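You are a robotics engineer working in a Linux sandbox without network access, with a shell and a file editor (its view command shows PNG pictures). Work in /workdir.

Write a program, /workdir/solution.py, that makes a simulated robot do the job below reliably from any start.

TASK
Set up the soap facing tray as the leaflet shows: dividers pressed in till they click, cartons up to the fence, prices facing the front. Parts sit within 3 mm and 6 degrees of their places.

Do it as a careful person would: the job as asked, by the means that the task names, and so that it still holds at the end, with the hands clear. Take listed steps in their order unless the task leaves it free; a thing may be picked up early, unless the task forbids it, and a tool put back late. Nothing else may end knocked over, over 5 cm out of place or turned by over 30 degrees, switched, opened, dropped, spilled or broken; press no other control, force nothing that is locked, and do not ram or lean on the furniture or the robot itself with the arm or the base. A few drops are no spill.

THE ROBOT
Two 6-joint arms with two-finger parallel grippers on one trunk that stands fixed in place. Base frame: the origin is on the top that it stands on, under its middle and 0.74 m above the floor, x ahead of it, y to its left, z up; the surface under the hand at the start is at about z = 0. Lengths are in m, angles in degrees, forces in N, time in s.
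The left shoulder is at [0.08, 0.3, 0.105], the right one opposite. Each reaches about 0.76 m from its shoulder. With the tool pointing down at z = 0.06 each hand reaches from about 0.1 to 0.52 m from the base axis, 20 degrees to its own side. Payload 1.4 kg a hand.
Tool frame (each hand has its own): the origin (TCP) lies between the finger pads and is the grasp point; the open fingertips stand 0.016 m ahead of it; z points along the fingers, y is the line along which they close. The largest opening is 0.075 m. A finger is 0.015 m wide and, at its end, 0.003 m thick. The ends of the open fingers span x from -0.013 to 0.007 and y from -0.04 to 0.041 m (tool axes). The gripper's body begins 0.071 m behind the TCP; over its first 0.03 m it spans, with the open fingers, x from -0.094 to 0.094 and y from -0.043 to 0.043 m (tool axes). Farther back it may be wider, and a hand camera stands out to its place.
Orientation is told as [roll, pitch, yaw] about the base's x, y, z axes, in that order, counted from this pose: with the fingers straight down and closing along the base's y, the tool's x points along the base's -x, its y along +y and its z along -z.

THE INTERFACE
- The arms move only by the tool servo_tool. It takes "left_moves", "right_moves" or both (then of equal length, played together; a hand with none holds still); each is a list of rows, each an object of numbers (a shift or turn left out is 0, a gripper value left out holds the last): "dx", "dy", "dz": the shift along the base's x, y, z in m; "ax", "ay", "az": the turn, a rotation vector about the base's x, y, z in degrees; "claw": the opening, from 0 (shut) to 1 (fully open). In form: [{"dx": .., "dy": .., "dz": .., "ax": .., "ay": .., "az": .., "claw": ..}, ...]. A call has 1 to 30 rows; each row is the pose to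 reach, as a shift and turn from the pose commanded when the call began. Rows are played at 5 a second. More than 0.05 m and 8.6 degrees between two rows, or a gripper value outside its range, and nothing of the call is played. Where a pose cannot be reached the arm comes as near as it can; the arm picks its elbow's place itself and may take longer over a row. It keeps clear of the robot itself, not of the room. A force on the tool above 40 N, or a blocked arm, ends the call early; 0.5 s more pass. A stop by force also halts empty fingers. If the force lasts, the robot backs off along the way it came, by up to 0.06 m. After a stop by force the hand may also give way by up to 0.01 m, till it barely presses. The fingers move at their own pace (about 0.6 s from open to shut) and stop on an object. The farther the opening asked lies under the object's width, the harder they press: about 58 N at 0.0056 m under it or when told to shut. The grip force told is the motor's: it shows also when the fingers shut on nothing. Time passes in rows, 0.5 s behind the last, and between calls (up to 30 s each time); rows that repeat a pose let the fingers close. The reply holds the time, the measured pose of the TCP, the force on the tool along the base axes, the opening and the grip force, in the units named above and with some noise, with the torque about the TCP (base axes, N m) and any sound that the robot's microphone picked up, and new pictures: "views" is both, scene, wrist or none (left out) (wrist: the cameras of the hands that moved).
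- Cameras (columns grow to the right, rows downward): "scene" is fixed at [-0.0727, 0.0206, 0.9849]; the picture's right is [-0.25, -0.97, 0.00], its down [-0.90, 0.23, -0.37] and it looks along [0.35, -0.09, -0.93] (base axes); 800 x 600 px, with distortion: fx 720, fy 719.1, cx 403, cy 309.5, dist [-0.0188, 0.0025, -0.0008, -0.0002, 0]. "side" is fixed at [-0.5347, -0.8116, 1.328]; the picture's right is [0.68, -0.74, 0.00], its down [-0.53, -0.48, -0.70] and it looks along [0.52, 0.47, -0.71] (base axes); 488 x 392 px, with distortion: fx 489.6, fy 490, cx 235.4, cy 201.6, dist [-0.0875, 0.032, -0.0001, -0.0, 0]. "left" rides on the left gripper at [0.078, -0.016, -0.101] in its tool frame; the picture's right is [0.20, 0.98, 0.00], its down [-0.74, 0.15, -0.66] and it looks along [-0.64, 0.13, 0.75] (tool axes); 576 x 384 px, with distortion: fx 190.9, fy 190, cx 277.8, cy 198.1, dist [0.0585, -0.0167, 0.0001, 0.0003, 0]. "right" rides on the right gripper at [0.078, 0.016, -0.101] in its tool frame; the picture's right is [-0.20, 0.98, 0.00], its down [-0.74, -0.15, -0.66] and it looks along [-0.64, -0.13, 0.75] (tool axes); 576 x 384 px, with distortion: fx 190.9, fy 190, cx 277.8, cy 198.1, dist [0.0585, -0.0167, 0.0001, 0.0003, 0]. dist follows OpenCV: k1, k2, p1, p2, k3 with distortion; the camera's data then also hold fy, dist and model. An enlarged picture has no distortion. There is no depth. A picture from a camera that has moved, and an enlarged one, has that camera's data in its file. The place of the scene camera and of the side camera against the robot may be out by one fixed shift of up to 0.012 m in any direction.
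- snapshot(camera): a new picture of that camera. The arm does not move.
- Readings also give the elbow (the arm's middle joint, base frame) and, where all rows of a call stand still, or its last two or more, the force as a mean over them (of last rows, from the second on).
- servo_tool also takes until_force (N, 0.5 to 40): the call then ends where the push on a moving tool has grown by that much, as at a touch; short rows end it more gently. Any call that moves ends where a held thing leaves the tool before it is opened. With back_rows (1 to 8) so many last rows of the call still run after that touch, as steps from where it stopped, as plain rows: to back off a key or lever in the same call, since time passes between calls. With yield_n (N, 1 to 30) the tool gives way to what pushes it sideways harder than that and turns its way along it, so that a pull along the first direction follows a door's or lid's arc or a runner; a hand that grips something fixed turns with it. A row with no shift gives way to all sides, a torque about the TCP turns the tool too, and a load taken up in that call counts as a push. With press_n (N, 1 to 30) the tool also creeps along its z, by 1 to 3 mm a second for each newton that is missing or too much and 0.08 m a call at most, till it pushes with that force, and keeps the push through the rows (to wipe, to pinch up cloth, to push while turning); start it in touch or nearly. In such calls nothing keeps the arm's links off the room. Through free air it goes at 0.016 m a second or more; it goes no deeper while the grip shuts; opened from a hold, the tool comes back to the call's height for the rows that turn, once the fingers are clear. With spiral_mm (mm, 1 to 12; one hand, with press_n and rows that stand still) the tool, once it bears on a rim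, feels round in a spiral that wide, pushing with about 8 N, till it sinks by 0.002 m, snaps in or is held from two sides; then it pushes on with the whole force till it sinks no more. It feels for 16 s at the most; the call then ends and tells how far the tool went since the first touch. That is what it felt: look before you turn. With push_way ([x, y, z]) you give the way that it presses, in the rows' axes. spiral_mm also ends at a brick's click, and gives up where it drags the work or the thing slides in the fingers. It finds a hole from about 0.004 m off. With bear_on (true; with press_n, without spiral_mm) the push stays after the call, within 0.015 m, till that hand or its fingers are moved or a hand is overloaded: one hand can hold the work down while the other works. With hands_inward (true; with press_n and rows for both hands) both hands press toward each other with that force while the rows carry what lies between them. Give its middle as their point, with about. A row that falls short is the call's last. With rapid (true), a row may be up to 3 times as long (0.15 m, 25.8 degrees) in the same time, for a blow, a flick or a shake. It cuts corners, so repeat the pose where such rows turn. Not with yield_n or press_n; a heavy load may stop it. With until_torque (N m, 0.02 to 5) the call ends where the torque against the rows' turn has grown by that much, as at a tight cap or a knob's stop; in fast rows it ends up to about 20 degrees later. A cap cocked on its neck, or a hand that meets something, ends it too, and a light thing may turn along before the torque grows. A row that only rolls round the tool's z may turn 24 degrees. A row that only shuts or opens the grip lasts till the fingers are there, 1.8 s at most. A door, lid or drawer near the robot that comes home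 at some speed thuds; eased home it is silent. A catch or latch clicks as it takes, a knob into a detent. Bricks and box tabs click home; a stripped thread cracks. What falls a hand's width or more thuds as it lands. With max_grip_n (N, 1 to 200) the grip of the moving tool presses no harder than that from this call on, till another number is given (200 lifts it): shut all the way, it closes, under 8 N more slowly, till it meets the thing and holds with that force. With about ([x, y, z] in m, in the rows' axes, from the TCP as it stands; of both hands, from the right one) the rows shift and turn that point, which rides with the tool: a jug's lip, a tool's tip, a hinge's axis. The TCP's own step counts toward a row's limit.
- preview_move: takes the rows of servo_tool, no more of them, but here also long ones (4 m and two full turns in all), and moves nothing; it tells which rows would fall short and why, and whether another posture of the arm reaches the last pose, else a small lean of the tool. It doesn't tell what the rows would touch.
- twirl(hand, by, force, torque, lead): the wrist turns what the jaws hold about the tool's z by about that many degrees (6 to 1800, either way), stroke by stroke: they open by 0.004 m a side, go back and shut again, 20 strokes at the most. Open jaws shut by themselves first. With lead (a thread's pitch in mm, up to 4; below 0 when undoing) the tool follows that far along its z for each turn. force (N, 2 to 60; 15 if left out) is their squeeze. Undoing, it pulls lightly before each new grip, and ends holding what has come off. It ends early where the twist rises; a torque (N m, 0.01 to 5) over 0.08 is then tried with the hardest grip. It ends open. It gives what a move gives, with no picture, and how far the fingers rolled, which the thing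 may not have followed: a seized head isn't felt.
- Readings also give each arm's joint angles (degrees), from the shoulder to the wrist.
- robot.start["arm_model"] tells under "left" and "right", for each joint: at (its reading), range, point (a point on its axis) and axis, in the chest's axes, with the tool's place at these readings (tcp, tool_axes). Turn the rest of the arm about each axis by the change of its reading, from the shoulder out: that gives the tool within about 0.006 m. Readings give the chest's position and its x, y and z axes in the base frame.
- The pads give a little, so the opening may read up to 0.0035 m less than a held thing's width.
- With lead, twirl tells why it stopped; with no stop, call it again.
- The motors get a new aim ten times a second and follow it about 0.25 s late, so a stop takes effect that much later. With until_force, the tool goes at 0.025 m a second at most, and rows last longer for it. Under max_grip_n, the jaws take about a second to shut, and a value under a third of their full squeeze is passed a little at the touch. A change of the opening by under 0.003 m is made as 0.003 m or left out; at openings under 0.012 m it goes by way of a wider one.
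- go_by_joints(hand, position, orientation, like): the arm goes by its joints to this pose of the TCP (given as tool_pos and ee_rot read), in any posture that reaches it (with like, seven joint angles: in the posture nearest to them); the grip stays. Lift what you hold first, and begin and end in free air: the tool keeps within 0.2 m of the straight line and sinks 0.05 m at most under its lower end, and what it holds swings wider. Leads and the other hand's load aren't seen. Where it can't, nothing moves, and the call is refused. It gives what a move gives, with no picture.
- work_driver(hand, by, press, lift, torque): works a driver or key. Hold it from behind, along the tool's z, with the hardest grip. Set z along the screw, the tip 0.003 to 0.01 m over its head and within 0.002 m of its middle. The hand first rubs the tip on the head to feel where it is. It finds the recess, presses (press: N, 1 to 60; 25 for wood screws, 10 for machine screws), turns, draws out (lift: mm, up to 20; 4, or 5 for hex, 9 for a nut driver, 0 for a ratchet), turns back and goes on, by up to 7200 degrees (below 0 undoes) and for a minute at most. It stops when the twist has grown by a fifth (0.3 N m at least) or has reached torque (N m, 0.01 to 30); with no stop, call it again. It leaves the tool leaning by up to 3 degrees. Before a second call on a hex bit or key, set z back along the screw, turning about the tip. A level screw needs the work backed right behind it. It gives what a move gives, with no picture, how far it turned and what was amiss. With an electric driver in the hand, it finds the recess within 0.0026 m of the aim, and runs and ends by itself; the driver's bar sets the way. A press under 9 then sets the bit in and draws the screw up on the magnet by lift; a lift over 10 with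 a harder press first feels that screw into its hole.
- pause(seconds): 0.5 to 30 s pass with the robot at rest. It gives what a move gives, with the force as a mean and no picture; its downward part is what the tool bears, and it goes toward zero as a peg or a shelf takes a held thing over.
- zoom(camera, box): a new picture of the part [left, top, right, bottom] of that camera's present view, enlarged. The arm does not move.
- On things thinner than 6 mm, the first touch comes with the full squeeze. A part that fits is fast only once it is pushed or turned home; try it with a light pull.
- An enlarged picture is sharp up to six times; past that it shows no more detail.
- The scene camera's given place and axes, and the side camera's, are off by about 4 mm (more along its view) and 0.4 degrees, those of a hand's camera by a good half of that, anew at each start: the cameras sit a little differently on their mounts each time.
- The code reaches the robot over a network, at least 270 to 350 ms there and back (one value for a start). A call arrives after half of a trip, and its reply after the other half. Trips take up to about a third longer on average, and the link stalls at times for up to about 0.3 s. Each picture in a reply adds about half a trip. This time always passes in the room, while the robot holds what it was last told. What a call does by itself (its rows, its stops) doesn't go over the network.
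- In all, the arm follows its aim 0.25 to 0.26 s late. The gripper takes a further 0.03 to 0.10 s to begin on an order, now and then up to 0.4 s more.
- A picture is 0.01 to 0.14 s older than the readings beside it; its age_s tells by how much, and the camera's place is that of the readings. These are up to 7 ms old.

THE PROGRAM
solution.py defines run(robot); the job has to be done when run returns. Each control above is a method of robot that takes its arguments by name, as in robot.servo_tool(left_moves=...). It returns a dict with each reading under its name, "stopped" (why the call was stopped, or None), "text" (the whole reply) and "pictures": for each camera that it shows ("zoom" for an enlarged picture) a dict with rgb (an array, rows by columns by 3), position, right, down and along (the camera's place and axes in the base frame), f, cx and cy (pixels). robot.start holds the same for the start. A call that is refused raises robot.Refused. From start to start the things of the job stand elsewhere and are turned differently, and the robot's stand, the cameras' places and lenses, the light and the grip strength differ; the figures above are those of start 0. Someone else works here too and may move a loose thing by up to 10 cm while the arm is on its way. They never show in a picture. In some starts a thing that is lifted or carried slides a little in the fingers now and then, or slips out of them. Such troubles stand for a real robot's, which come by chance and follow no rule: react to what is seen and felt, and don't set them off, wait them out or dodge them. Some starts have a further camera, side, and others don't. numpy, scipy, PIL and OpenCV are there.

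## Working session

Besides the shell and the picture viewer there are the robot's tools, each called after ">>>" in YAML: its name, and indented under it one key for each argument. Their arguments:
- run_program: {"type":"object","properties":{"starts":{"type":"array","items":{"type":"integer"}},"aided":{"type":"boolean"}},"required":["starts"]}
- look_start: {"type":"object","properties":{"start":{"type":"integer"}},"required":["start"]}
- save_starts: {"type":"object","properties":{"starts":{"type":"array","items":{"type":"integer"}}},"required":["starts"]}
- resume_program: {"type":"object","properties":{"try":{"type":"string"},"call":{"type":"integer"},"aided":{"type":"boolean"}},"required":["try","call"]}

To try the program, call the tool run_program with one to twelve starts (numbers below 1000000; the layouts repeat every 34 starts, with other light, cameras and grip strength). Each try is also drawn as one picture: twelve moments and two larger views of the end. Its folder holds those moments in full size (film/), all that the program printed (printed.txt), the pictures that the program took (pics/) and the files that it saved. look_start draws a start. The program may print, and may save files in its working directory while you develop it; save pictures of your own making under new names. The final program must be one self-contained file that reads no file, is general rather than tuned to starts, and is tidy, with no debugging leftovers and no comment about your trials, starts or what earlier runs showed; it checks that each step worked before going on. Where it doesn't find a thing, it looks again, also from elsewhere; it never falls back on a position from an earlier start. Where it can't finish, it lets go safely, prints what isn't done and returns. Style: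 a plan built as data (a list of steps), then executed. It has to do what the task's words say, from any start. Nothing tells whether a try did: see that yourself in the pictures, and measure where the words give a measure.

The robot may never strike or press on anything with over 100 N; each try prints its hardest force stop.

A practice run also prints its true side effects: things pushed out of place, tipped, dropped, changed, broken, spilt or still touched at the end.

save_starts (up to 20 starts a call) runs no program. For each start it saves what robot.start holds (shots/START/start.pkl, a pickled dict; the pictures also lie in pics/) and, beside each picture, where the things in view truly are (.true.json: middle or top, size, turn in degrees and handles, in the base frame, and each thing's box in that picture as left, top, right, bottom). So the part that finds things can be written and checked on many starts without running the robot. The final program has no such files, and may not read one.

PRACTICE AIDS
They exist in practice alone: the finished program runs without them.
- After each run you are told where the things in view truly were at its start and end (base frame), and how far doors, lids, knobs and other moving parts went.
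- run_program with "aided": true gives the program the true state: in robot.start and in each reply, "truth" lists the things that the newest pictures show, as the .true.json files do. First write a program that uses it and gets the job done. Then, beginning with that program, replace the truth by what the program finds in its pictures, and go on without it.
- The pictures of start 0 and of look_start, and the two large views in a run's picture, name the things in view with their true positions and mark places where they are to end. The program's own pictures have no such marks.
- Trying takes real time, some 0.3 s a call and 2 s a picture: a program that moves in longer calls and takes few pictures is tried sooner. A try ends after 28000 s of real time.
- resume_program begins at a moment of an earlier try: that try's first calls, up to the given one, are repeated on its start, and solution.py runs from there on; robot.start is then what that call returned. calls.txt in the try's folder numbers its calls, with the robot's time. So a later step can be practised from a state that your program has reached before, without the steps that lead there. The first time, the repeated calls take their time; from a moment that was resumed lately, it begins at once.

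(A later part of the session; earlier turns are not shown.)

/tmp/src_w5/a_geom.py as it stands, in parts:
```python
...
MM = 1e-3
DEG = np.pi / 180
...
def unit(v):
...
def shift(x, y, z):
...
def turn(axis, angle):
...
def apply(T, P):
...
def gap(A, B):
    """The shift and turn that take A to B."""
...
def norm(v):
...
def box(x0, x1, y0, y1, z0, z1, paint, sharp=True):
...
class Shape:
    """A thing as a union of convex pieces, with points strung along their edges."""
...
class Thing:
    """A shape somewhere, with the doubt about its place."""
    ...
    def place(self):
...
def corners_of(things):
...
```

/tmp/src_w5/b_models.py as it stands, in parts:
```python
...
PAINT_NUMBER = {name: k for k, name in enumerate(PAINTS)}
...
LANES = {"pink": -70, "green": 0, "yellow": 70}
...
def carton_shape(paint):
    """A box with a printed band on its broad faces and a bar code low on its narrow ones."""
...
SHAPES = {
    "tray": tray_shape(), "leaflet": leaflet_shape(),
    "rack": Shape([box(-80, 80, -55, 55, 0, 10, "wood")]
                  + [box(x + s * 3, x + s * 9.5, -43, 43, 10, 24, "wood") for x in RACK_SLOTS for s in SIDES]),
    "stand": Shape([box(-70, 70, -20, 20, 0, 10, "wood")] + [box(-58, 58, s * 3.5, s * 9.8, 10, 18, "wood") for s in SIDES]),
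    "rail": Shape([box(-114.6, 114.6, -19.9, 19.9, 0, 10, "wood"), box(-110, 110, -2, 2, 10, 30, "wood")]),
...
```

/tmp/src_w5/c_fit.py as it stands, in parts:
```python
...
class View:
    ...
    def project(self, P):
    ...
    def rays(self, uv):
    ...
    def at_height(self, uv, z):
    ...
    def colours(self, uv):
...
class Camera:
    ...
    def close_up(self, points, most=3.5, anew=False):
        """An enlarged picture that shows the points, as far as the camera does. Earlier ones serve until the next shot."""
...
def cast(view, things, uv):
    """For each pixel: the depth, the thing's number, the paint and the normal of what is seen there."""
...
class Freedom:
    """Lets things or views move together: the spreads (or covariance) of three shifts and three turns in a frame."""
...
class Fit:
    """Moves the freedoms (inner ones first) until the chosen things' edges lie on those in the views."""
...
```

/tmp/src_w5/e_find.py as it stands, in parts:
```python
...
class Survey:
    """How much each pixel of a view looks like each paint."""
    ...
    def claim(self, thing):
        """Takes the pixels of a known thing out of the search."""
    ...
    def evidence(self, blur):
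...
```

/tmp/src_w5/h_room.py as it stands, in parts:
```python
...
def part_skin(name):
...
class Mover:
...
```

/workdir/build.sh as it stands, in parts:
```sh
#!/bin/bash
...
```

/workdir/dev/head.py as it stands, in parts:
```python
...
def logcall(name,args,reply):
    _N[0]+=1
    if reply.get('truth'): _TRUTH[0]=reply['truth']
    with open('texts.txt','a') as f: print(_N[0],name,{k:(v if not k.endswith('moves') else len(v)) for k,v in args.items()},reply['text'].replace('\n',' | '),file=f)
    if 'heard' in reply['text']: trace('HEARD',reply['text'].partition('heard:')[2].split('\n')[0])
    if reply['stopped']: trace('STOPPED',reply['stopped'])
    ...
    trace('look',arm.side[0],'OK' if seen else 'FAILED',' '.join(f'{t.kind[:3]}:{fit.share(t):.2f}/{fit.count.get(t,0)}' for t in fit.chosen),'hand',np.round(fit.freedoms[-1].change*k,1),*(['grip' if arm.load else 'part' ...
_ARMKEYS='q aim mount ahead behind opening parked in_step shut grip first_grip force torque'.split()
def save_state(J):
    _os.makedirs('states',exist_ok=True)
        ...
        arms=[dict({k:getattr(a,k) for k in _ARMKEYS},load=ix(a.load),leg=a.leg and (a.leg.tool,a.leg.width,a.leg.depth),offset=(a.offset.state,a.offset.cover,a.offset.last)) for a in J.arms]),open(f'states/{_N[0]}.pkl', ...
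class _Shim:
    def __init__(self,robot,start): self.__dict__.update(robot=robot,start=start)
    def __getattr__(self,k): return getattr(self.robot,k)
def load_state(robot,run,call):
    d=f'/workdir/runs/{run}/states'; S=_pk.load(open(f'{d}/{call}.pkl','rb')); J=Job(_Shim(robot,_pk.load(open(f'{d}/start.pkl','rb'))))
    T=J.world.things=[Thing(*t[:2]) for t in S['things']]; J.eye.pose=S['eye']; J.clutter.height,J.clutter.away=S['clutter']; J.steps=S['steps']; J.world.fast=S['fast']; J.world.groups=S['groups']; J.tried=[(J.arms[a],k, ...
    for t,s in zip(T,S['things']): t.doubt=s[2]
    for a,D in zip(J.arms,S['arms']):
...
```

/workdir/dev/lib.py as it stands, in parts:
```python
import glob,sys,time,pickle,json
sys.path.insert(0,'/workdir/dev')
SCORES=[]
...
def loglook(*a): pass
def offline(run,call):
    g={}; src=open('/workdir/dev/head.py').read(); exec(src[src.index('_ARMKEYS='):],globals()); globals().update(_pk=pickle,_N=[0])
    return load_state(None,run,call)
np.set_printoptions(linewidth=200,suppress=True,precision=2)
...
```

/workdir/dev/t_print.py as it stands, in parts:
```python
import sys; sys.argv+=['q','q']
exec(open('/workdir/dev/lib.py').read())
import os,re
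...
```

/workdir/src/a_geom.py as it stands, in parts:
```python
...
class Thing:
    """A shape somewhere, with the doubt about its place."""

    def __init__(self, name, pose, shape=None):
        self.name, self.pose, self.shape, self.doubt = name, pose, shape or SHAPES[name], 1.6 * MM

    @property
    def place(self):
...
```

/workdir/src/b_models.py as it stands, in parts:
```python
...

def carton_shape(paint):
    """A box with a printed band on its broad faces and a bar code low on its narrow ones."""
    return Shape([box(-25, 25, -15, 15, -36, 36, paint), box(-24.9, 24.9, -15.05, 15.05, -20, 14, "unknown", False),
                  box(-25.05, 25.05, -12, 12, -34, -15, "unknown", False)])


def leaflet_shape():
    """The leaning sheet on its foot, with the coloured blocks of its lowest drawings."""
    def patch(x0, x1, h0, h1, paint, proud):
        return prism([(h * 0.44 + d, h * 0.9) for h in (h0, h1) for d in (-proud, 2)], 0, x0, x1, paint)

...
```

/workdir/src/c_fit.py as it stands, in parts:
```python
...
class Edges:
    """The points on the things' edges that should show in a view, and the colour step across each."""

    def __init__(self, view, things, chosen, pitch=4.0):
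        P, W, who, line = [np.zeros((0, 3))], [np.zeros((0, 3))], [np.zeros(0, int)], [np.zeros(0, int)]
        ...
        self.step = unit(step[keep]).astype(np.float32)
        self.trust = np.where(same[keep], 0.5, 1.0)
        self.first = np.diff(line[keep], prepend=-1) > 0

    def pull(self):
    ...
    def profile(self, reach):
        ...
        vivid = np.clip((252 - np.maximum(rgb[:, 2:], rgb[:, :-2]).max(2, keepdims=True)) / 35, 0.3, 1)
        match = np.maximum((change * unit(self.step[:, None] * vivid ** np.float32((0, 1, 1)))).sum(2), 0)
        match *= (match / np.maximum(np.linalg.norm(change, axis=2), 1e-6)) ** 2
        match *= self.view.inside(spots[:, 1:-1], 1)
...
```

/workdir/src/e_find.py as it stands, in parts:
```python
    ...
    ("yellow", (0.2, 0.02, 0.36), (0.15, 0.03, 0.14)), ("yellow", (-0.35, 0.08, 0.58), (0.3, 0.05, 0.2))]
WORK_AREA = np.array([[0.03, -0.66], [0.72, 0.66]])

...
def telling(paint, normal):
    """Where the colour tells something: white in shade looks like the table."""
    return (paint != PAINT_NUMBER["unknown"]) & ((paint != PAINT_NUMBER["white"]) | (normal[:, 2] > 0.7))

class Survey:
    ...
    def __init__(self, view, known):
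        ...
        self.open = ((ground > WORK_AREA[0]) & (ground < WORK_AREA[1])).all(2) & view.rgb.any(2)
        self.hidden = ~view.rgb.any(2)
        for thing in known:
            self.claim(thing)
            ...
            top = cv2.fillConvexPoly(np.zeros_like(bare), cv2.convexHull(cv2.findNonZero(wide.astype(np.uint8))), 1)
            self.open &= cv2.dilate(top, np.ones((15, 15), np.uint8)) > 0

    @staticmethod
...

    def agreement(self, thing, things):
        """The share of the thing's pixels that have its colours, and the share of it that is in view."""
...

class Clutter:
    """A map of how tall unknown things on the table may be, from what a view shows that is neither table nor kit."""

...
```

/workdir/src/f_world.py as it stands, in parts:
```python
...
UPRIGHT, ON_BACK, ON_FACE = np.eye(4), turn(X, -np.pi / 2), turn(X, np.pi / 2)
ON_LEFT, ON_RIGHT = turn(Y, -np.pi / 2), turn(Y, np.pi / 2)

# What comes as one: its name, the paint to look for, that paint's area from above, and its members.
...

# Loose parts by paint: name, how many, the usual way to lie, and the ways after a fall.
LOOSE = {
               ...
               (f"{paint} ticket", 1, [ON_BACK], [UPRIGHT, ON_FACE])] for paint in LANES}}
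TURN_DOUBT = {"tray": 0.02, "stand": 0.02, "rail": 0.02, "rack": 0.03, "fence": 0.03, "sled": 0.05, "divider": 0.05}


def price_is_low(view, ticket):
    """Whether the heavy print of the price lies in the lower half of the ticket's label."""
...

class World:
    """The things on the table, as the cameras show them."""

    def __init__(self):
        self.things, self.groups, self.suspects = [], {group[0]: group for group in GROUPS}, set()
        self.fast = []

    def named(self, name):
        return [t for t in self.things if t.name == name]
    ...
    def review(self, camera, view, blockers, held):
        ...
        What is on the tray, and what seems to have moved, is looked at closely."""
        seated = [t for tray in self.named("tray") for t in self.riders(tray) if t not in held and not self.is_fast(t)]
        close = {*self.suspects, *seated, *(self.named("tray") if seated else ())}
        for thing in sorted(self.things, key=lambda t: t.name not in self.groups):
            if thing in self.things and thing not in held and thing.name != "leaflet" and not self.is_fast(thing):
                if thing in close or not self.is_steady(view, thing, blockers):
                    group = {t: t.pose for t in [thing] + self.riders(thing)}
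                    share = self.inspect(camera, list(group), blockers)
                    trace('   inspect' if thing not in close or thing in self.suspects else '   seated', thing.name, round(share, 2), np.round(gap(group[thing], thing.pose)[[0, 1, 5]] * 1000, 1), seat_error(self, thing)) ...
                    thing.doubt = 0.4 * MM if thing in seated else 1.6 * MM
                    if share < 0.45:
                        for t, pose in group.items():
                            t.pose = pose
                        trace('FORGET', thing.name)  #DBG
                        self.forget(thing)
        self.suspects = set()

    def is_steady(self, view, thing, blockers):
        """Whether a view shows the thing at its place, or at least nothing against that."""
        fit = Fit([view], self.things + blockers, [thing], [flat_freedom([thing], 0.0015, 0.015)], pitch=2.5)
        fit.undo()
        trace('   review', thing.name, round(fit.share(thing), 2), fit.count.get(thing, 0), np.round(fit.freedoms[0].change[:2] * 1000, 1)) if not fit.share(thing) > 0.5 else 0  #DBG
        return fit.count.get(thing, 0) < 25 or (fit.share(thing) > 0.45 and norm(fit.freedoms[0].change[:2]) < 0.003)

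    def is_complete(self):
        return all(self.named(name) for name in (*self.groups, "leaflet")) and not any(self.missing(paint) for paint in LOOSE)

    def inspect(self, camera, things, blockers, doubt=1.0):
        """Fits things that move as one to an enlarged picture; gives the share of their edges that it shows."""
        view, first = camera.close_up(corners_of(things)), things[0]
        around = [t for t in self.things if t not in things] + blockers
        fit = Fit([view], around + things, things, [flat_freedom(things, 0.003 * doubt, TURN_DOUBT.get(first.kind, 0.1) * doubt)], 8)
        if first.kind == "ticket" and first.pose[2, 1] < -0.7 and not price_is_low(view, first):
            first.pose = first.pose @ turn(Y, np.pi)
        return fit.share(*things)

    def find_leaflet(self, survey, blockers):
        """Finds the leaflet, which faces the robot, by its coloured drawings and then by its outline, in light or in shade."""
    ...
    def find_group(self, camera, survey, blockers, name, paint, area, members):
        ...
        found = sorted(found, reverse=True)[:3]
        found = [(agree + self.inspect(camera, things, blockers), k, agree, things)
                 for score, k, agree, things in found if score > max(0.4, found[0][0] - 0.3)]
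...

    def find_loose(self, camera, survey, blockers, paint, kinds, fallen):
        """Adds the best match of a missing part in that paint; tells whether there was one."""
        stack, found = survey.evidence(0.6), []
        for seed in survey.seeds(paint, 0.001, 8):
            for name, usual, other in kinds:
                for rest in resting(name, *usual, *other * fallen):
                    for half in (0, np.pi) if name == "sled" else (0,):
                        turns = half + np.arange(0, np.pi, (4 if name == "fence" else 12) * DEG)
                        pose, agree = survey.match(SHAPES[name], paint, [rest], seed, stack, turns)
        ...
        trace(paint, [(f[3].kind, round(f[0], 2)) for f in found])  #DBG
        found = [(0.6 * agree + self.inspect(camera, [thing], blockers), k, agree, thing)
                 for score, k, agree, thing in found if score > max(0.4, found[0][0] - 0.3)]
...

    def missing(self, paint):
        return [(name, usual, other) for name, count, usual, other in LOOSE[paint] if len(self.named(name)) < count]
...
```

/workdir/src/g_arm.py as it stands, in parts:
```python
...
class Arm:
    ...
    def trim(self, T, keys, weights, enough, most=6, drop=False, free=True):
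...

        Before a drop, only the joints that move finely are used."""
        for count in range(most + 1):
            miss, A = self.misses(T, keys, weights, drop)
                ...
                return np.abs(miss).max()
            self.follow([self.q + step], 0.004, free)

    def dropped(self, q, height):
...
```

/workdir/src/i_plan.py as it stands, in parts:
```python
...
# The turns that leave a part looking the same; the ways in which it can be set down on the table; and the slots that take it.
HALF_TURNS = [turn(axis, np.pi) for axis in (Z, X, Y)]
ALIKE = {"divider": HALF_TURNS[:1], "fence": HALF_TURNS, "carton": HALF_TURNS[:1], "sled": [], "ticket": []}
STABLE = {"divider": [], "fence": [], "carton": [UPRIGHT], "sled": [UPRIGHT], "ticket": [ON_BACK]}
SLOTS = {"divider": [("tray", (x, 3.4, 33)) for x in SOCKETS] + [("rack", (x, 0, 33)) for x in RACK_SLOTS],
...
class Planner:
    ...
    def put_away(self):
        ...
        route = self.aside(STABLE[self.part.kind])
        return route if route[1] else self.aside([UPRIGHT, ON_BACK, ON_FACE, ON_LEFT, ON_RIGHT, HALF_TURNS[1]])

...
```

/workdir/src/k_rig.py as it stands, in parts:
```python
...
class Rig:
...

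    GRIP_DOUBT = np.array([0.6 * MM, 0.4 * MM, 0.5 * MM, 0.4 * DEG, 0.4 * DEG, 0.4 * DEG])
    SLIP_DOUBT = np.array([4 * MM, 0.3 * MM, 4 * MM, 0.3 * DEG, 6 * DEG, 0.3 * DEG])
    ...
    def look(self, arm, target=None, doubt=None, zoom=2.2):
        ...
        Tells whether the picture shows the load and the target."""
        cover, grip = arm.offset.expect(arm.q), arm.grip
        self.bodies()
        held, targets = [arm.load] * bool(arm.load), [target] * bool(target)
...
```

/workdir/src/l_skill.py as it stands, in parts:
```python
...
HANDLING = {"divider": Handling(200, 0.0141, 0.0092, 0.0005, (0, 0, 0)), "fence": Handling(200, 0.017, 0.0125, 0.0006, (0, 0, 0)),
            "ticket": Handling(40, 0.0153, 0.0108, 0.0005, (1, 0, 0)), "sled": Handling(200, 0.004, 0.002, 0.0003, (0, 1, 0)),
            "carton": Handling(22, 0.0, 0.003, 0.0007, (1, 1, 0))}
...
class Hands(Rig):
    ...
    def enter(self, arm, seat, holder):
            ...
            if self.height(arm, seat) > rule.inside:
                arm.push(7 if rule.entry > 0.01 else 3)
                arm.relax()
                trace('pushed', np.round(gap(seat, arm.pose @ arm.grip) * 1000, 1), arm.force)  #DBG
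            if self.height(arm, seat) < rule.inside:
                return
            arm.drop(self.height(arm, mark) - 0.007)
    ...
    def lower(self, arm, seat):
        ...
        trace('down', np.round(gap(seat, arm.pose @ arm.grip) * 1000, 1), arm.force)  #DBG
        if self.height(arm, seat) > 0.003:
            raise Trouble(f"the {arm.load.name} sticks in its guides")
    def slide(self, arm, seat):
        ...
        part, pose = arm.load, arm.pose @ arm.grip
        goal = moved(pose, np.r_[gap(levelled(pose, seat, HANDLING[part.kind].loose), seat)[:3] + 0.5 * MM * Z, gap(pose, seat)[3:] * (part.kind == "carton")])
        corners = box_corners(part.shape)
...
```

View /tmp/m.png

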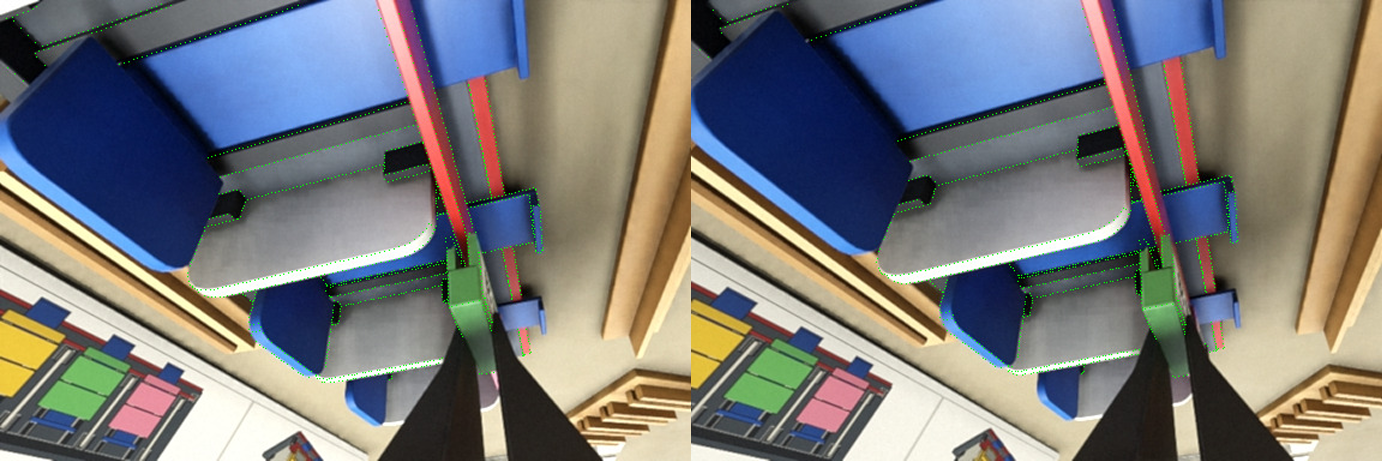

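```bash
cd /workdir; cat > /tmp/e.py <<'EOF'
import sys; sys.path.insert(0,'/workdir/dev')
from ed import *
sub('a_','''    """A shape somewhere, with the doubt about its place."""
''','''    """A shape somewhere, with the doubt about its place. It is `astray` if it may lie any way up, or lean."""
''')
sub('a_','''shape or SHAPES[name], 1.6 * MM
''','''shape or SHAPES[name], 1.6 * MM
        self.astray = False
''')
between('b_','def carton_shape','def leaflet_shape','''def carton_shape(paint):
    """A box with a white band and a wave on its broad faces, and a bar code low on its narrow ones."""
    def band(z0, z1, ink):
        return box(-24.9, 24.9, -15.05, 15.05, z0, z1, ink, ink != "unknown")

    return Shape([box(-25, 25, -15, 15, -36, 36, paint), band(-10, 14.4, "label"), band(-21.6, -19, "label"), band(-19, -14, "unknown"),
                  box(-25.05, 25.05, -12.8, 12.8, -21, -17.3, "label"), box(-25.05, 25.05, -14, 14, -34.5, -21, "unknown", False)])


''')
sub('e_','''((paint != PAINT_NUMBER["white"]) | (normal[:, 2] > 0.7))''','''(~np.isin(paint, (PAINT_NUMBER["white"], PAINT_NUMBER["label"])) | (normal[:, 2] > 0.7))''')
sub('c_','''        self.trust = np.where(same[keep], 0.5, 1.0)
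''','''        self.trust = np.where(same[keep], 0.5, 1.0)
        self.either = same[keep] & np.any([np.linalg.norm(self.P - t.place, axis=1) < 0.06 for t in things if t.name == "hand"], 0)
''')
sub('c_','''    """The points on the things' edges that should show in a view, and the colour step across each."""''','''    """The points on the things' edges that should show in a view, and the colour step across each.

    In a hand's shadow, the step at a fold may go either way."""''')
sub('c_','''        match = np.maximum((change * unit(self.step[:, None] * vivid ** np.float32((0, 1, 1)))).sum(2), 0)
''','''        match = (change * unit(self.step[:, None] * vivid ** np.float32((0, 1, 1)))).sum(2)
        match = np.maximum(match, -match * self.either[:, None])
''')
# trim with integral action
sub('g_','''        Before a drop, only the joints that move finely are used."""
''','''        Before a drop, only the joints that move finely are used. In touch, a joint that stays behind is sent farther."""
        lag = np.zeros(6)
''')
sub('g_','''            self.follow([self.q + step], 0.004, free)
''','''            goal, lag = self.q + step, lag * (lag * step > 0)
            self.follow([goal + lag], 0.004, free)
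            lag = np.clip(lag + 0.6 * (goal - self.q), -DEG, DEG) * (step != 0) * (not free)
''')
sub('l_','''seat)[:3] + 0.5 * MM * Z, gap''','''seat)[:3], gap''')
sub('l_','''        if self.height(arm, seat) > 0.003:''','''        if self.height(arm, seat) > 0.006:''')
sub('l_','''                arm.push(7 if rule.entry > 0.01 else 3)
                arm.relax()
''','''                arm.push(7 if rule.entry > 0.01 else 3)
                if rule.entry > 0.01 and self.height(arm, seat) < rule.inside - 0.002:
                    return
                arm.relax()
''')
sub('l_','Handling(200, 0.004, 0.002,','Handling(200, 0.004, 0.0025,')
sub('k_','''[0.6 * MM, 0.4 * MM, 0.5 * MM, 0.4 * DEG, 0.4 * DEG, 0.4 * DEG]''','''[1.1 * MM, 0.4 * MM, 0.9 * MM, 0.4 * DEG, 0.9 * DEG, 0.4 * DEG]''')
sub('k_','''        cover, grip = arm.offset.expect(arm.q), arm.grip
''','''        save_case(self, arm, target, doubt, zoom)  #DBG
        cover, grip = arm.offset.expect(arm.q), arm.grip
''')
EOF
python /tmp/e.py
python - <<'EOF'
import sys; sys.path.insert(0,'/workdir/dev')
from ed import *
f='/workdir/dev/head.py'
between(f,'def save_state(J):','class _Shim','''def _state(J):
    T=J.world.things; ix=lambda t: T.index(t) if t in T else None
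    return dict(things=[(t.name,t.pose,t.doubt,t.astray) for t in T],eye=J.eye.pose,steps=J.steps,fast=J.world.fast,groups=J.world.groups,tried=[(J.arms.index(a),k,p) for a,k,p in J.tried],
        arms=[dict({k:getattr(a,k) for k in _ARMKEYS},load=ix(a.load),leg=a.leg and (a.leg.tool,a.leg.width,a.leg.depth),offset=(a.offset.state,a.offset.cover,a.offset.last)) for a in J.arms])
def save_state(J):
    _os.makedirs('states',exist_ok=True)
    if not _os.path.exists('states/start.pkl'): _pk.dump(dict(J.robot.start),open('states/start.pkl','wb'))
    _pk.dump(dict(_state(J),clutter=(J.clutter.height.astype(np.float32),J.clutter.away),backdrop=J.world.backdrop and {k:v.astype(np.float16) for k,v in J.world.backdrop.items()}),open(f'states/{_N[0]}.pkl','wb'))
def save_case(J,arm,target,doubt,zoom):
    if _OFF[0]: return
    _os.makedirs('cases',exist_ok=True)
    _pk.dump(dict(_state(J),arm=J.arms.index(arm),target=target and J.world.things.index(target),doubt=doubt,zoom=zoom),open(f'cases/{_N[0]+1}.pkl','wb'))
''')
sub(f,"_ARMKEYS='q","_OFF=[0]\n_ARMKEYS='q")
sub(f,"def load_state(robot,run,call):","def load_state(robot,run,call,kind='states'):")
sub(f,"S=_pk.load(open(f'{d}/{call}.pkl','rb'))","S=_pk.load(open(f'{d}/../{kind}/{call}.pkl','rb'))")
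sub(f,"J.clutter.height,J.clutter.away=S['clutter']; ","J.clutter.height,J.clutter.away=S.get('clutter',(J.clutter.height,J.clutter.away)); J.S=S; J.world.backdrop=S.get('backdrop') and {k:v.astype(np.float32) for k,v in S['backdrop'].items()}; ")
sub(f,"t.doubt=s[2]","t.doubt=s[2]; t.astray=len(s)>3 and s[3]")
sub(f,"    if reply.get('truth'): _TRUTH[0]=reply['truth']\n","    if reply.get('truth'):\n        _TRUTH[0]=reply['truth']; _os.makedirs('cases',exist_ok=True); _pk.dump(reply['truth'],open(f'cases/{_N[0]}.truth','wb'))\n")
sub('/workdir/dev/lib.py',"def offline(run,call):","def save_case(*a): pass\ndef offline(run,call,kind='states',robot=None):")
sub('/workdir/dev/lib.py',"src[src.index('_ARMKEYS='):],globals()); globals().update(_pk=pickle,_N=[0])","src[src.index('_ARMKEYS='):src.index('def seat_error')],globals()); globals().update(_pk=pickle,_N=[0],_OFF=[1])")
sub('/workdir/dev/lib.py',"load_state(None,run,call)","load_state(robot,run,call,kind)")
EOF
cat > /tmp/e.py <<'EOF'
import sys; sys.path.insert(0,'/workdir/dev')
from ed import *
sub('e_','''        self.hidden = ~view.rgb.any(2)
''','''        self.area, self.hidden = self.open.copy(), ~view.rgb.any(2)
''')
sub('e_','''            self.open &= cv2.dilate(top, np.ones((15, 15), np.uint8)) > 0
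''','''            self.area &= cv2.dilate(top, np.ones((15, 15), np.uint8)) > 0
            self.open &= self.area
''')
between('e_','    def agreement','\nclass Clutter','''    def unexplained(self, paint, things):
        """Where the paint shows although no known thing has it (above 0), and where the part surely is not (below 0)."""
        v, u = np.nonzero(self.hidden & self.area)
        depth, _, paints, _ = cast(self.view, things, np.c_[u, v].astype(float))
        alike, against = np.zeros(self.open.shape, np.uint8), np.full(self.open.shape, 0.4, np.float32)
        alike[v, u] = np.isin(paints, [PAINT_NUMBER[p] for p in (paint, "unknown", *CONFUSED.get(paint, ()))])
        against[v, u] = np.where(self.view.pose[2, 3] + depth * self.view.rays(np.c_[u, v])[:, 2] > 0.028, 0.15, 0.4)
        known = (cv2.dilate(alike, np.ones((3, 3), np.uint8)) > 0) | ~self.area
        return self.maps[paint] * ~known, against * ~known


class Relief:
    """The height of whatever is known, all over the table."""

    CELL = 0.002

    def __init__(self, things):
        self.corner = WORK_AREA[0] - 0.2
        self.height = np.zeros(np.ceil((WORK_AREA[1] + 0.2 - self.corner) / self.CELL).astype(int), np.float32)
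        for corners in sorted((apply(t.pose, s.corners) for t in things for s in t.shape.solids), key=lambda c: c[:, 2].max()):
            cells = np.rint(16 * (corners[:, :2] - self.corner) / self.CELL).astype(np.int32)[:, ::-1]
            cv2.fillConvexPoly(self.height, cv2.convexHull(np.ascontiguousarray(cells)), float(corners[:, 2].max()), cv2.LINE_8, 4)
        self.height = cv2.erode(self.height, np.ones((2, 2), np.uint8))

    def gaps(self, points):
        """How far each set of points would have to sink to rest."""
        cells = np.clip(np.rint((points[..., :2] - self.corner) / self.CELL).astype(int), 0, np.array(self.height.shape) - 1)
        return np.sort(points[..., 2] - self.height[cells[..., 0], cells[..., 1]], -1)[..., 1]


def silhouette_scores(view, evidence, shape, poses):
    """The evidence that the shape covers at each pose."""
    spots = np.rint(16 * view.project(placed(poses, shape.corners))[0]).astype(np.int32)
    ends = np.cumsum([len(s.corners) for s in shape.solids])
    parts = [slice(end - len(s.corners), end) for s, end in zip(shape.solids, ends) if s.paint not in ("label", "unknown")]
    scores = []
    for uv in spots:
        lo, hi = np.maximum(uv.min(0) // 16, 0), np.maximum(uv.max(0) // 16 + 2, 0)
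        window = evidence[lo[1]:hi[1], lo[0]:hi[0]]
        mask = np.zeros(window.shape, np.uint8)
        for part in parts if window.size else ():
            cv2.fillConvexPoly(mask, cv2.convexHull((uv[part] - 16 * lo).astype(np.int32)), 1, cv2.LINE_8, 4)
        scores.append(window[mask > 0].sum())
    return np.array(scores)


def likely_poses(view, evidence, relief, name, seed, most=8):
    """Poses of a part, any way up and on top of anything, whose outlines cover the evidence round a pixel; the best first."""
    rng, shape, skin_points, eye = np.random.default_rng(0), SHAPES[name], part_skin(name), view.pose[:3, 3]

    def scores_of(turned, middles):
        """Moves each middle along its line of sight until the part rests, then scores the poses."""
        poses = np.tile(np.eye(4), (len(turned), 1, 1))
        poses[:, :3, :3] = turned
        for _ in range(3):
            poses[:, :3, 3] = middles - turned @ shape.middle
            gaps = relief.gaps(placed(poses, skin_points))
            middles = middles - (middles - eye) * (gaps / (middles - eye)[:, 2])[:, None]
        return poses, silhouette_scores(view, evidence, shape, poses) * (1 - np.abs(gaps) / 0.1 - 0.4 * (poses[:, 2, 3] - poses[:, 2, 3].min()))

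    level = [(turn(Z, yaw) @ side)[:3, :3] for side in SIX_SIDES for yaw in np.arange(0, 360, 10) * DEG]
    turned = np.concatenate([level, Rotation.from_quat(rng.normal(size=(1200, 4))).as_matrix()])
    poses, scores = scores_of(turned, np.tile(view.at_height(seed, 0.02), (len(turned), 1)))
    best = np.r_[np.argsort(-scores[:len(level)])[:24], len(level) + np.argsort(-scores[len(level):])[:40]]
    poses, scores = poses[best], scores[best]
    tips = np.r_[np.tile((0, 0, 1), (24, 1)), np.ones((40, 3))]
    for spread in np.repeat((1, 0.7, 0.45, 0.25), 14):
        nudges = Rotation.from_rotvec(rng.normal(size=(len(poses), 3)) * tips * spread * 10 * DEG).as_matrix()
        new, values = scores_of(nudges @ poses[:, :3, :3], placed(poses, shape.middle[None])[:, 0] + rng.normal(size=(len(poses), 3)) * spread * (0.006, 0.006, 0))
        poses, scores = np.where((values > scores)[:, None, None], new, poses), np.maximum(values, scores)
    chosen = []
    for k in np.argsort(-scores * (1.06 - 0.06 * tips[:, 0])):
        alike = (np.abs(np.diag(poses[k, :3, :3].T @ pose[:3, :3])).min() > 0.975 and norm(poses[k, :3, 3] - pose[:3, 3]) < 0.012 for _, pose in chosen)
        if scores[k] > 0.7 * scores.max() and not any(alike):
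            chosen.append((scores[k], poses[k]))
    return chosen[:most]

''')
sub('e_','''WORK_AREA = np''','''CONFUSED = {"white": ("label",), "red": ("pink",), "pink": ("red", "label"), "yellow": ("wood", "label"), "green": ("label",)}
WORK_AREA = np''')
sub('f_','''ON_LEFT, ON_RIGHT = turn(Y, -np.pi / 2), turn(Y, np.pi / 2)
''','''HALF_TURNS = [turn(axis, np.pi) for axis in (Z, X, Y)]
SIX_SIDES = [UPRIGHT, ON_BACK, ON_FACE, turn(Y, -np.pi / 2), turn(Y, np.pi / 2), HALF_TURNS[1]]
''')
sub('i_','''HALF_TURNS = [turn(axis, np.pi) for axis in (Z, X, Y)]
''','')
sub('i_','''[UPRIGHT, ON_BACK, ON_FACE, ON_LEFT, ON_RIGHT, HALF_TURNS[1]]''','SIX_SIDES')
between('f_','# Loose parts by paint','TURN_DOUBT','''# The parts by paint: name, how many, and how they lie if they come loose.
LOOSE = {
    "blue": [("sled", 3, [UPRIGHT])], "white": [("divider", 4, [])], "red": [("fence", 1, [])],
    **{paint: [(f"{paint} carton", 2, [UPRIGHT]), (f"{paint} ticket", 1, [ON_BACK])] for paint in LANES}}
# The turns after which a part has nearly the same outline, but is another way round.
MISTAKABLE = {"divider": HALF_TURNS[1:2], "fence": [], "carton": HALF_TURNS[1:2], "sled": [], "ticket": HALF_TURNS}
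''')
between('f_','def price_is_low','class World','''def turn_price_up(view, ticket):
    """Turns a ticket whose label shows so that the heavy print of the price lies in the label's lower half."""
    spots = np.mgrid[-11:11.1:0.5, -5.4:-5:1, 1:6.1:0.5].reshape(3, -1).T * MM
    upper, lower = (view.colours(view.project(apply(ticket.pose, spots * (1, 1, s)))[0]).mean() for s in (1, -1))
    if unit(ticket.place - view.pose[:3, 3]) @ ticket.pose[:3, 1] > 0.5 and lower > upper:
        ticket.pose = ticket.pose @ HALF_TURNS[2]


def best_fit(view, around, part, poses, spread, tries=6):
    """Fits a part from each of these poses, free to turn and shift every way. Gives the best share, and its pose."""
    results = []
    for pose in poses:
        trial = Thing(part.name, pose)
        for scale in (1, 0.4):
            fit = Fit([view], around + [trial], [trial], [Freedom([trial], shift(*apply(trial.pose, trial.shape.middle)), scale * np.asarray(spread))], tries)
        results.append((fit.share(trial) * min(1.0, fit.count.get(trial, 0) / 60), len(results), trial))
    share, _, trial = max(results)
    if part.kind == "ticket":
        turn_price_up(view, trial)
    return share, trial.pose


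''')
between('f_','    def __init__(self):\n        self.things','    def named','''    def __init__(self):
        self.things, self.groups, self.suspects = [], {group[0]: group for group in GROUPS}, set()
        self.fast, self.unseen, self.backdrop = [], [], None

''')
between('f_','        seated = [t for tray','    def is_steady','''        seated = [t for tray in self.named("tray") for t in self.riders(tray) if t not in held and not self.is_fast(t)]
        close = {*self.suspects, *seated, *(self.named("tray") if seated else ())}
        self.unseen = []
        for thing in sorted(self.things, key=lambda t: t.name not in self.groups):
            if thing not in self.things or thing in held or thing.name == "leaflet" or self.is_fast(thing):
                continue
            if thing in close or not self.is_steady(view, thing, blockers):
                thing.doubt = max(0.4 * MM if thing in seated else 1.6 * MM, thing.astray * 2 * MM)
                if not self.is_there(camera, thing, blockers):
                    trace('FORGET', thing.name)  #DBG
                    self.forget(thing)
                    self.unseen += [thing] * (thing in seated and not thing.astray)
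        self.suspects = set()

    def is_there(self, camera, thing, blockers):
        """Fits a thing, with what stands in it, near its known place. The farther off it is found, the better it has to fit."""
        group = {t: t.pose for t in [thing] + self.riders(thing)}
        for doubt in (1, 3):
            share = self.inspect(camera, list(group), blockers, doubt)
            trace('   inspect' if thing in self.suspects or doubt > 1 else '   seated', thing.name, share and round(share, 2), np.round(gap(group[thing], thing.pose)[[0, 1, 5]] * 1000, 1), seat_error(self, thing))  #DBG
            if share is not None and share > 0.42 + min(0.15, 30 * norm(thing.place - group[thing][:3, 3])):
                return True
            for t, pose in group.items():
                t.pose = pose
            if share is None:
                return True
        return False

''')
between('f_','    def inspect','    def find_leaflet','''    def inspect(self, camera, things, blockers, doubt=1.0):
        """Fits things that move as one to an enlarged picture; gives the share of their edges that it shows, or None if they are hidden."""
        view, first = camera.close_up(corners_of(things)), things[0]
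        around = [t for t in self.things if t not in things] + blockers
        fit = Fit([view], around + things, things, [flat_freedom(things, 0.003 * doubt, TURN_DOUBT.get(first.kind, 0.1))], round(8 * doubt))
        if first.kind == "ticket" and first.pose[2, 1] < -0.7:
            turn_price_up(view, first)
        return fit.share(*things) if sum(fit.count.values()) >= 30 else None

''')
sub('f_','agree + self.inspect(camera, things, blockers)','agree + (self.inspect(camera, things, blockers) or 0)')
sub('f_','agree + self.inspect(camera, [thing], blockers)','agree + (self.inspect(camera, [thing], blockers) or 0)')
sub('f_','''paint, kinds, fallen):
        """Adds the best match of a missing part in that paint; tells whether there was one."""''','''paint):
        """Adds the best match of a missing part that lies on the table as usual; tells whether there was one."""''')
sub('f_','''            for name, usual, other in kinds:
                for rest in resting(name, *usual, *other * fallen):''','''            for name, usual in self.missing(paint):
                for rest in resting(name, *usual):''')
sub('f_','''(4 if name == "fence" else 12)''','12')
between('f_','    def missing',None,'''    def find_astray(self, camera, survey, blockers, paint):
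        """Adds the best match of a missing part that lies anyhow; tells whether there was one."""
        view, around, found = survey.view, self.things + blockers, []
        seen, against = survey.unexplained(paint, around)
        if self.backdrop and camera.name == "scene":
            seen = seen * (1 - self.backdrop[paint])
        size = 0.001 * view.f / view.pose[2, 3]
        if paint in LANES:
            seen = cv2.morphologyEx(seen, cv2.MORPH_CLOSE, np.ones((int(27 * size) | 1,) * 2, np.uint8))
        dense, relief = cv2.GaussianBlur(seen, (0, 0), (25 if paint in ("red", "blue", "white") else 12) * size), Relief(self.things)
        for _ in range(3):
            _, peak, _, seed = cv2.minMaxLoc(dense)
            cv2.circle(dense, seed, int(60 * size), 0, -1)
            for name, _ in self.missing(paint) if peak > 0.06 else ():
                found += [(score / size ** 2, len(found) + k, name, pose)
                          for k, (score, pose) in enumerate(likely_poses(view, seen - against, relief, name, seed))]
        fits = []
        for score, k, name, pose in sorted(found, reverse=True)[:12]:
            part = Thing(name, pose)
            if score > max(60, 0.55 * max(found)[0]):
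                close = camera.close_up(part.corners, 6)
                share, part.pose = best_fit(close, around, part, [pose @ T for T in [UPRIGHT] + MISTAKABLE[part.kind]], [0.003] * 3 + [5 * DEG] * 3)
                fits.append((share + 0.3 * (score / max(found)[0] - 1), k, part))
        trace('astray', paint, [round(f[0]) for f in sorted(found, reverse=True)[:4]], [(round(f[0], 2), f[2].kind, np.round(f[2].place * 1000).tolist(), np.round(f[2].pose[2, :3], 1).tolist()) for f in sorted(fits, reverse=True)[:3]])  #DBG
        if not fits or max(fits)[0] < 0.5:
            return False
        part = max(fits)[2]
        part.astray, part.doubt = True, 3 * MM
        self.things.append(part)
        survey.claim(part)
        return True

    def missing(self, paint):
        return [(name, usual) for name, count, usual in LOOSE[paint] if len(self.named(name)) < count]

    def restore(self, test):
        """Takes back parts that could not be made out in the tray, if they have not turned up elsewhere and pass a test."""
        for part in self.unseen:
            if part not in self.things and any(name == part.name for paint in LOOSE for name, _ in self.missing(paint)) and test(part):
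                trace('RESTORE', part.name)  #DBG
                self.things.append(part)

    def search(self, camera, view, blockers):
        """Looks in a camera's view for whatever has no known place. What the first search leaves over is no part of the kit."""
        survey = Survey(view, blockers + self.things + self.unseen)
        if not self.named("leaflet"):
            self.find_leaflet(survey, blockers)
        for group in self.groups.values():
            if not self.named(group[0]):
                self.find_group(camera, survey, blockers, *group)
        for paint in LOOSE if not self.backdrop or camera.name != "scene" else ():
            while self.missing(paint) and self.find_loose(camera, survey, blockers, paint):
                pass
        for paint in sorted(LOOSE, key=lambda paint: sum(part.name in dict(self.missing(paint)) for part in self.unseen) >= len(self.missing(paint))):
            while self.missing(paint) and self.find_astray(camera, survey, blockers, paint):
                self.restore(lambda part: self.is_there(camera, part, blockers))
        self.restore(lambda part: True)
        if not self.backdrop and self.is_complete() and camera.name == "scene":
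            self.backdrop = {paint: cv2.dilate(survey.maps[paint] * survey.open, np.ones((3, 3), np.uint8)).clip(0, 1) for paint in LOOSE}
        return survey
''')
EOF
python /tmp/e.py; ./build.sh; grep -n "def placed" -B1 -A4 src/h_room.py | head -3
```

```text
47-
48:def placed(poses, points):
49-    """The points at each of the poses."""
```

```bash
cd /workdir && ls && wc -l src/*.py dev/*.py && cat build.sh && ls runs
```

```text
__pycache__
build.sh
dev
parked
pics
runs
shots
solution.py
src
start0
v
   161 src/a_geom.py
   113 src/b_models.py
   339 src/c_fit.py
    94 src/d_kin.py
   251 src/e_find.py
   255 src/f_world.py
   254 src/g_arm.py
   122 src/h_room.py
   342 src/i_plan.py
    11 src/j_job0.py
   235 src/k_rig.py
   280 src/l_skill.py
   118 src/m_job.py
    29 dev/base0.py
   125 dev/cad.py
    32 dev/cad2.py
    18 dev/cad3.py
    44 dev/cad_all.py
    36 dev/cad_finger.py
    22 dev/cad_tray.py
    23 dev/colstat.py
     8 dev/e0.py
    24 dev/e1.py
    17 dev/e2.py
    15 dev/e3.py
    10 dev/e4.py
    13 dev/e5.py
     7 dev/ed.py
    35 dev/exp.py
    18 dev/fake.py
    63 dev/head.py
     4 dev/lg.py
    38 dev/lib.py
    13 dev/lib0.py
    12 dev/mont.py
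    12 dev/ortho.py
    11 dev/plot.py
     8 dev/t1.py
    10 dev/t_ctl.py
    13 dev/t_dbg.py
    29 dev/t_find.py
    19 dev/t_leaf.py
     9 dev/t_maps.py
     8 dev/t_mount.py
    31 dev/t_plan.py
    31 dev/t_print.py
    20 dev/t_stiff.py
    18 dev/t_tones.py
    23 dev/t_why.py
     8 dev/truth.py
    17 dev/worlds.py
  3448 total
#!/bin/bash
cd /workdir; cat src/*.py dev/head.py $@ > solution.py; python -m py_compile solution.py
003_start0
004_start0
005_start10
005_start11
005_start4
005_start7
006_start0
007_start4
008_start3
009_start3
010_start0
010_start1
010_start2
011_start10
011_start13
011_start15
011_start25
011_start3
011_start33
011_start4
011_start5
011_start6
011_start7
011_start8
012_start0
013_start0
013_start10
013_start2
013_start8
014_start0
014_start8
015_start0
015_start8
016_start7
016_start8
```

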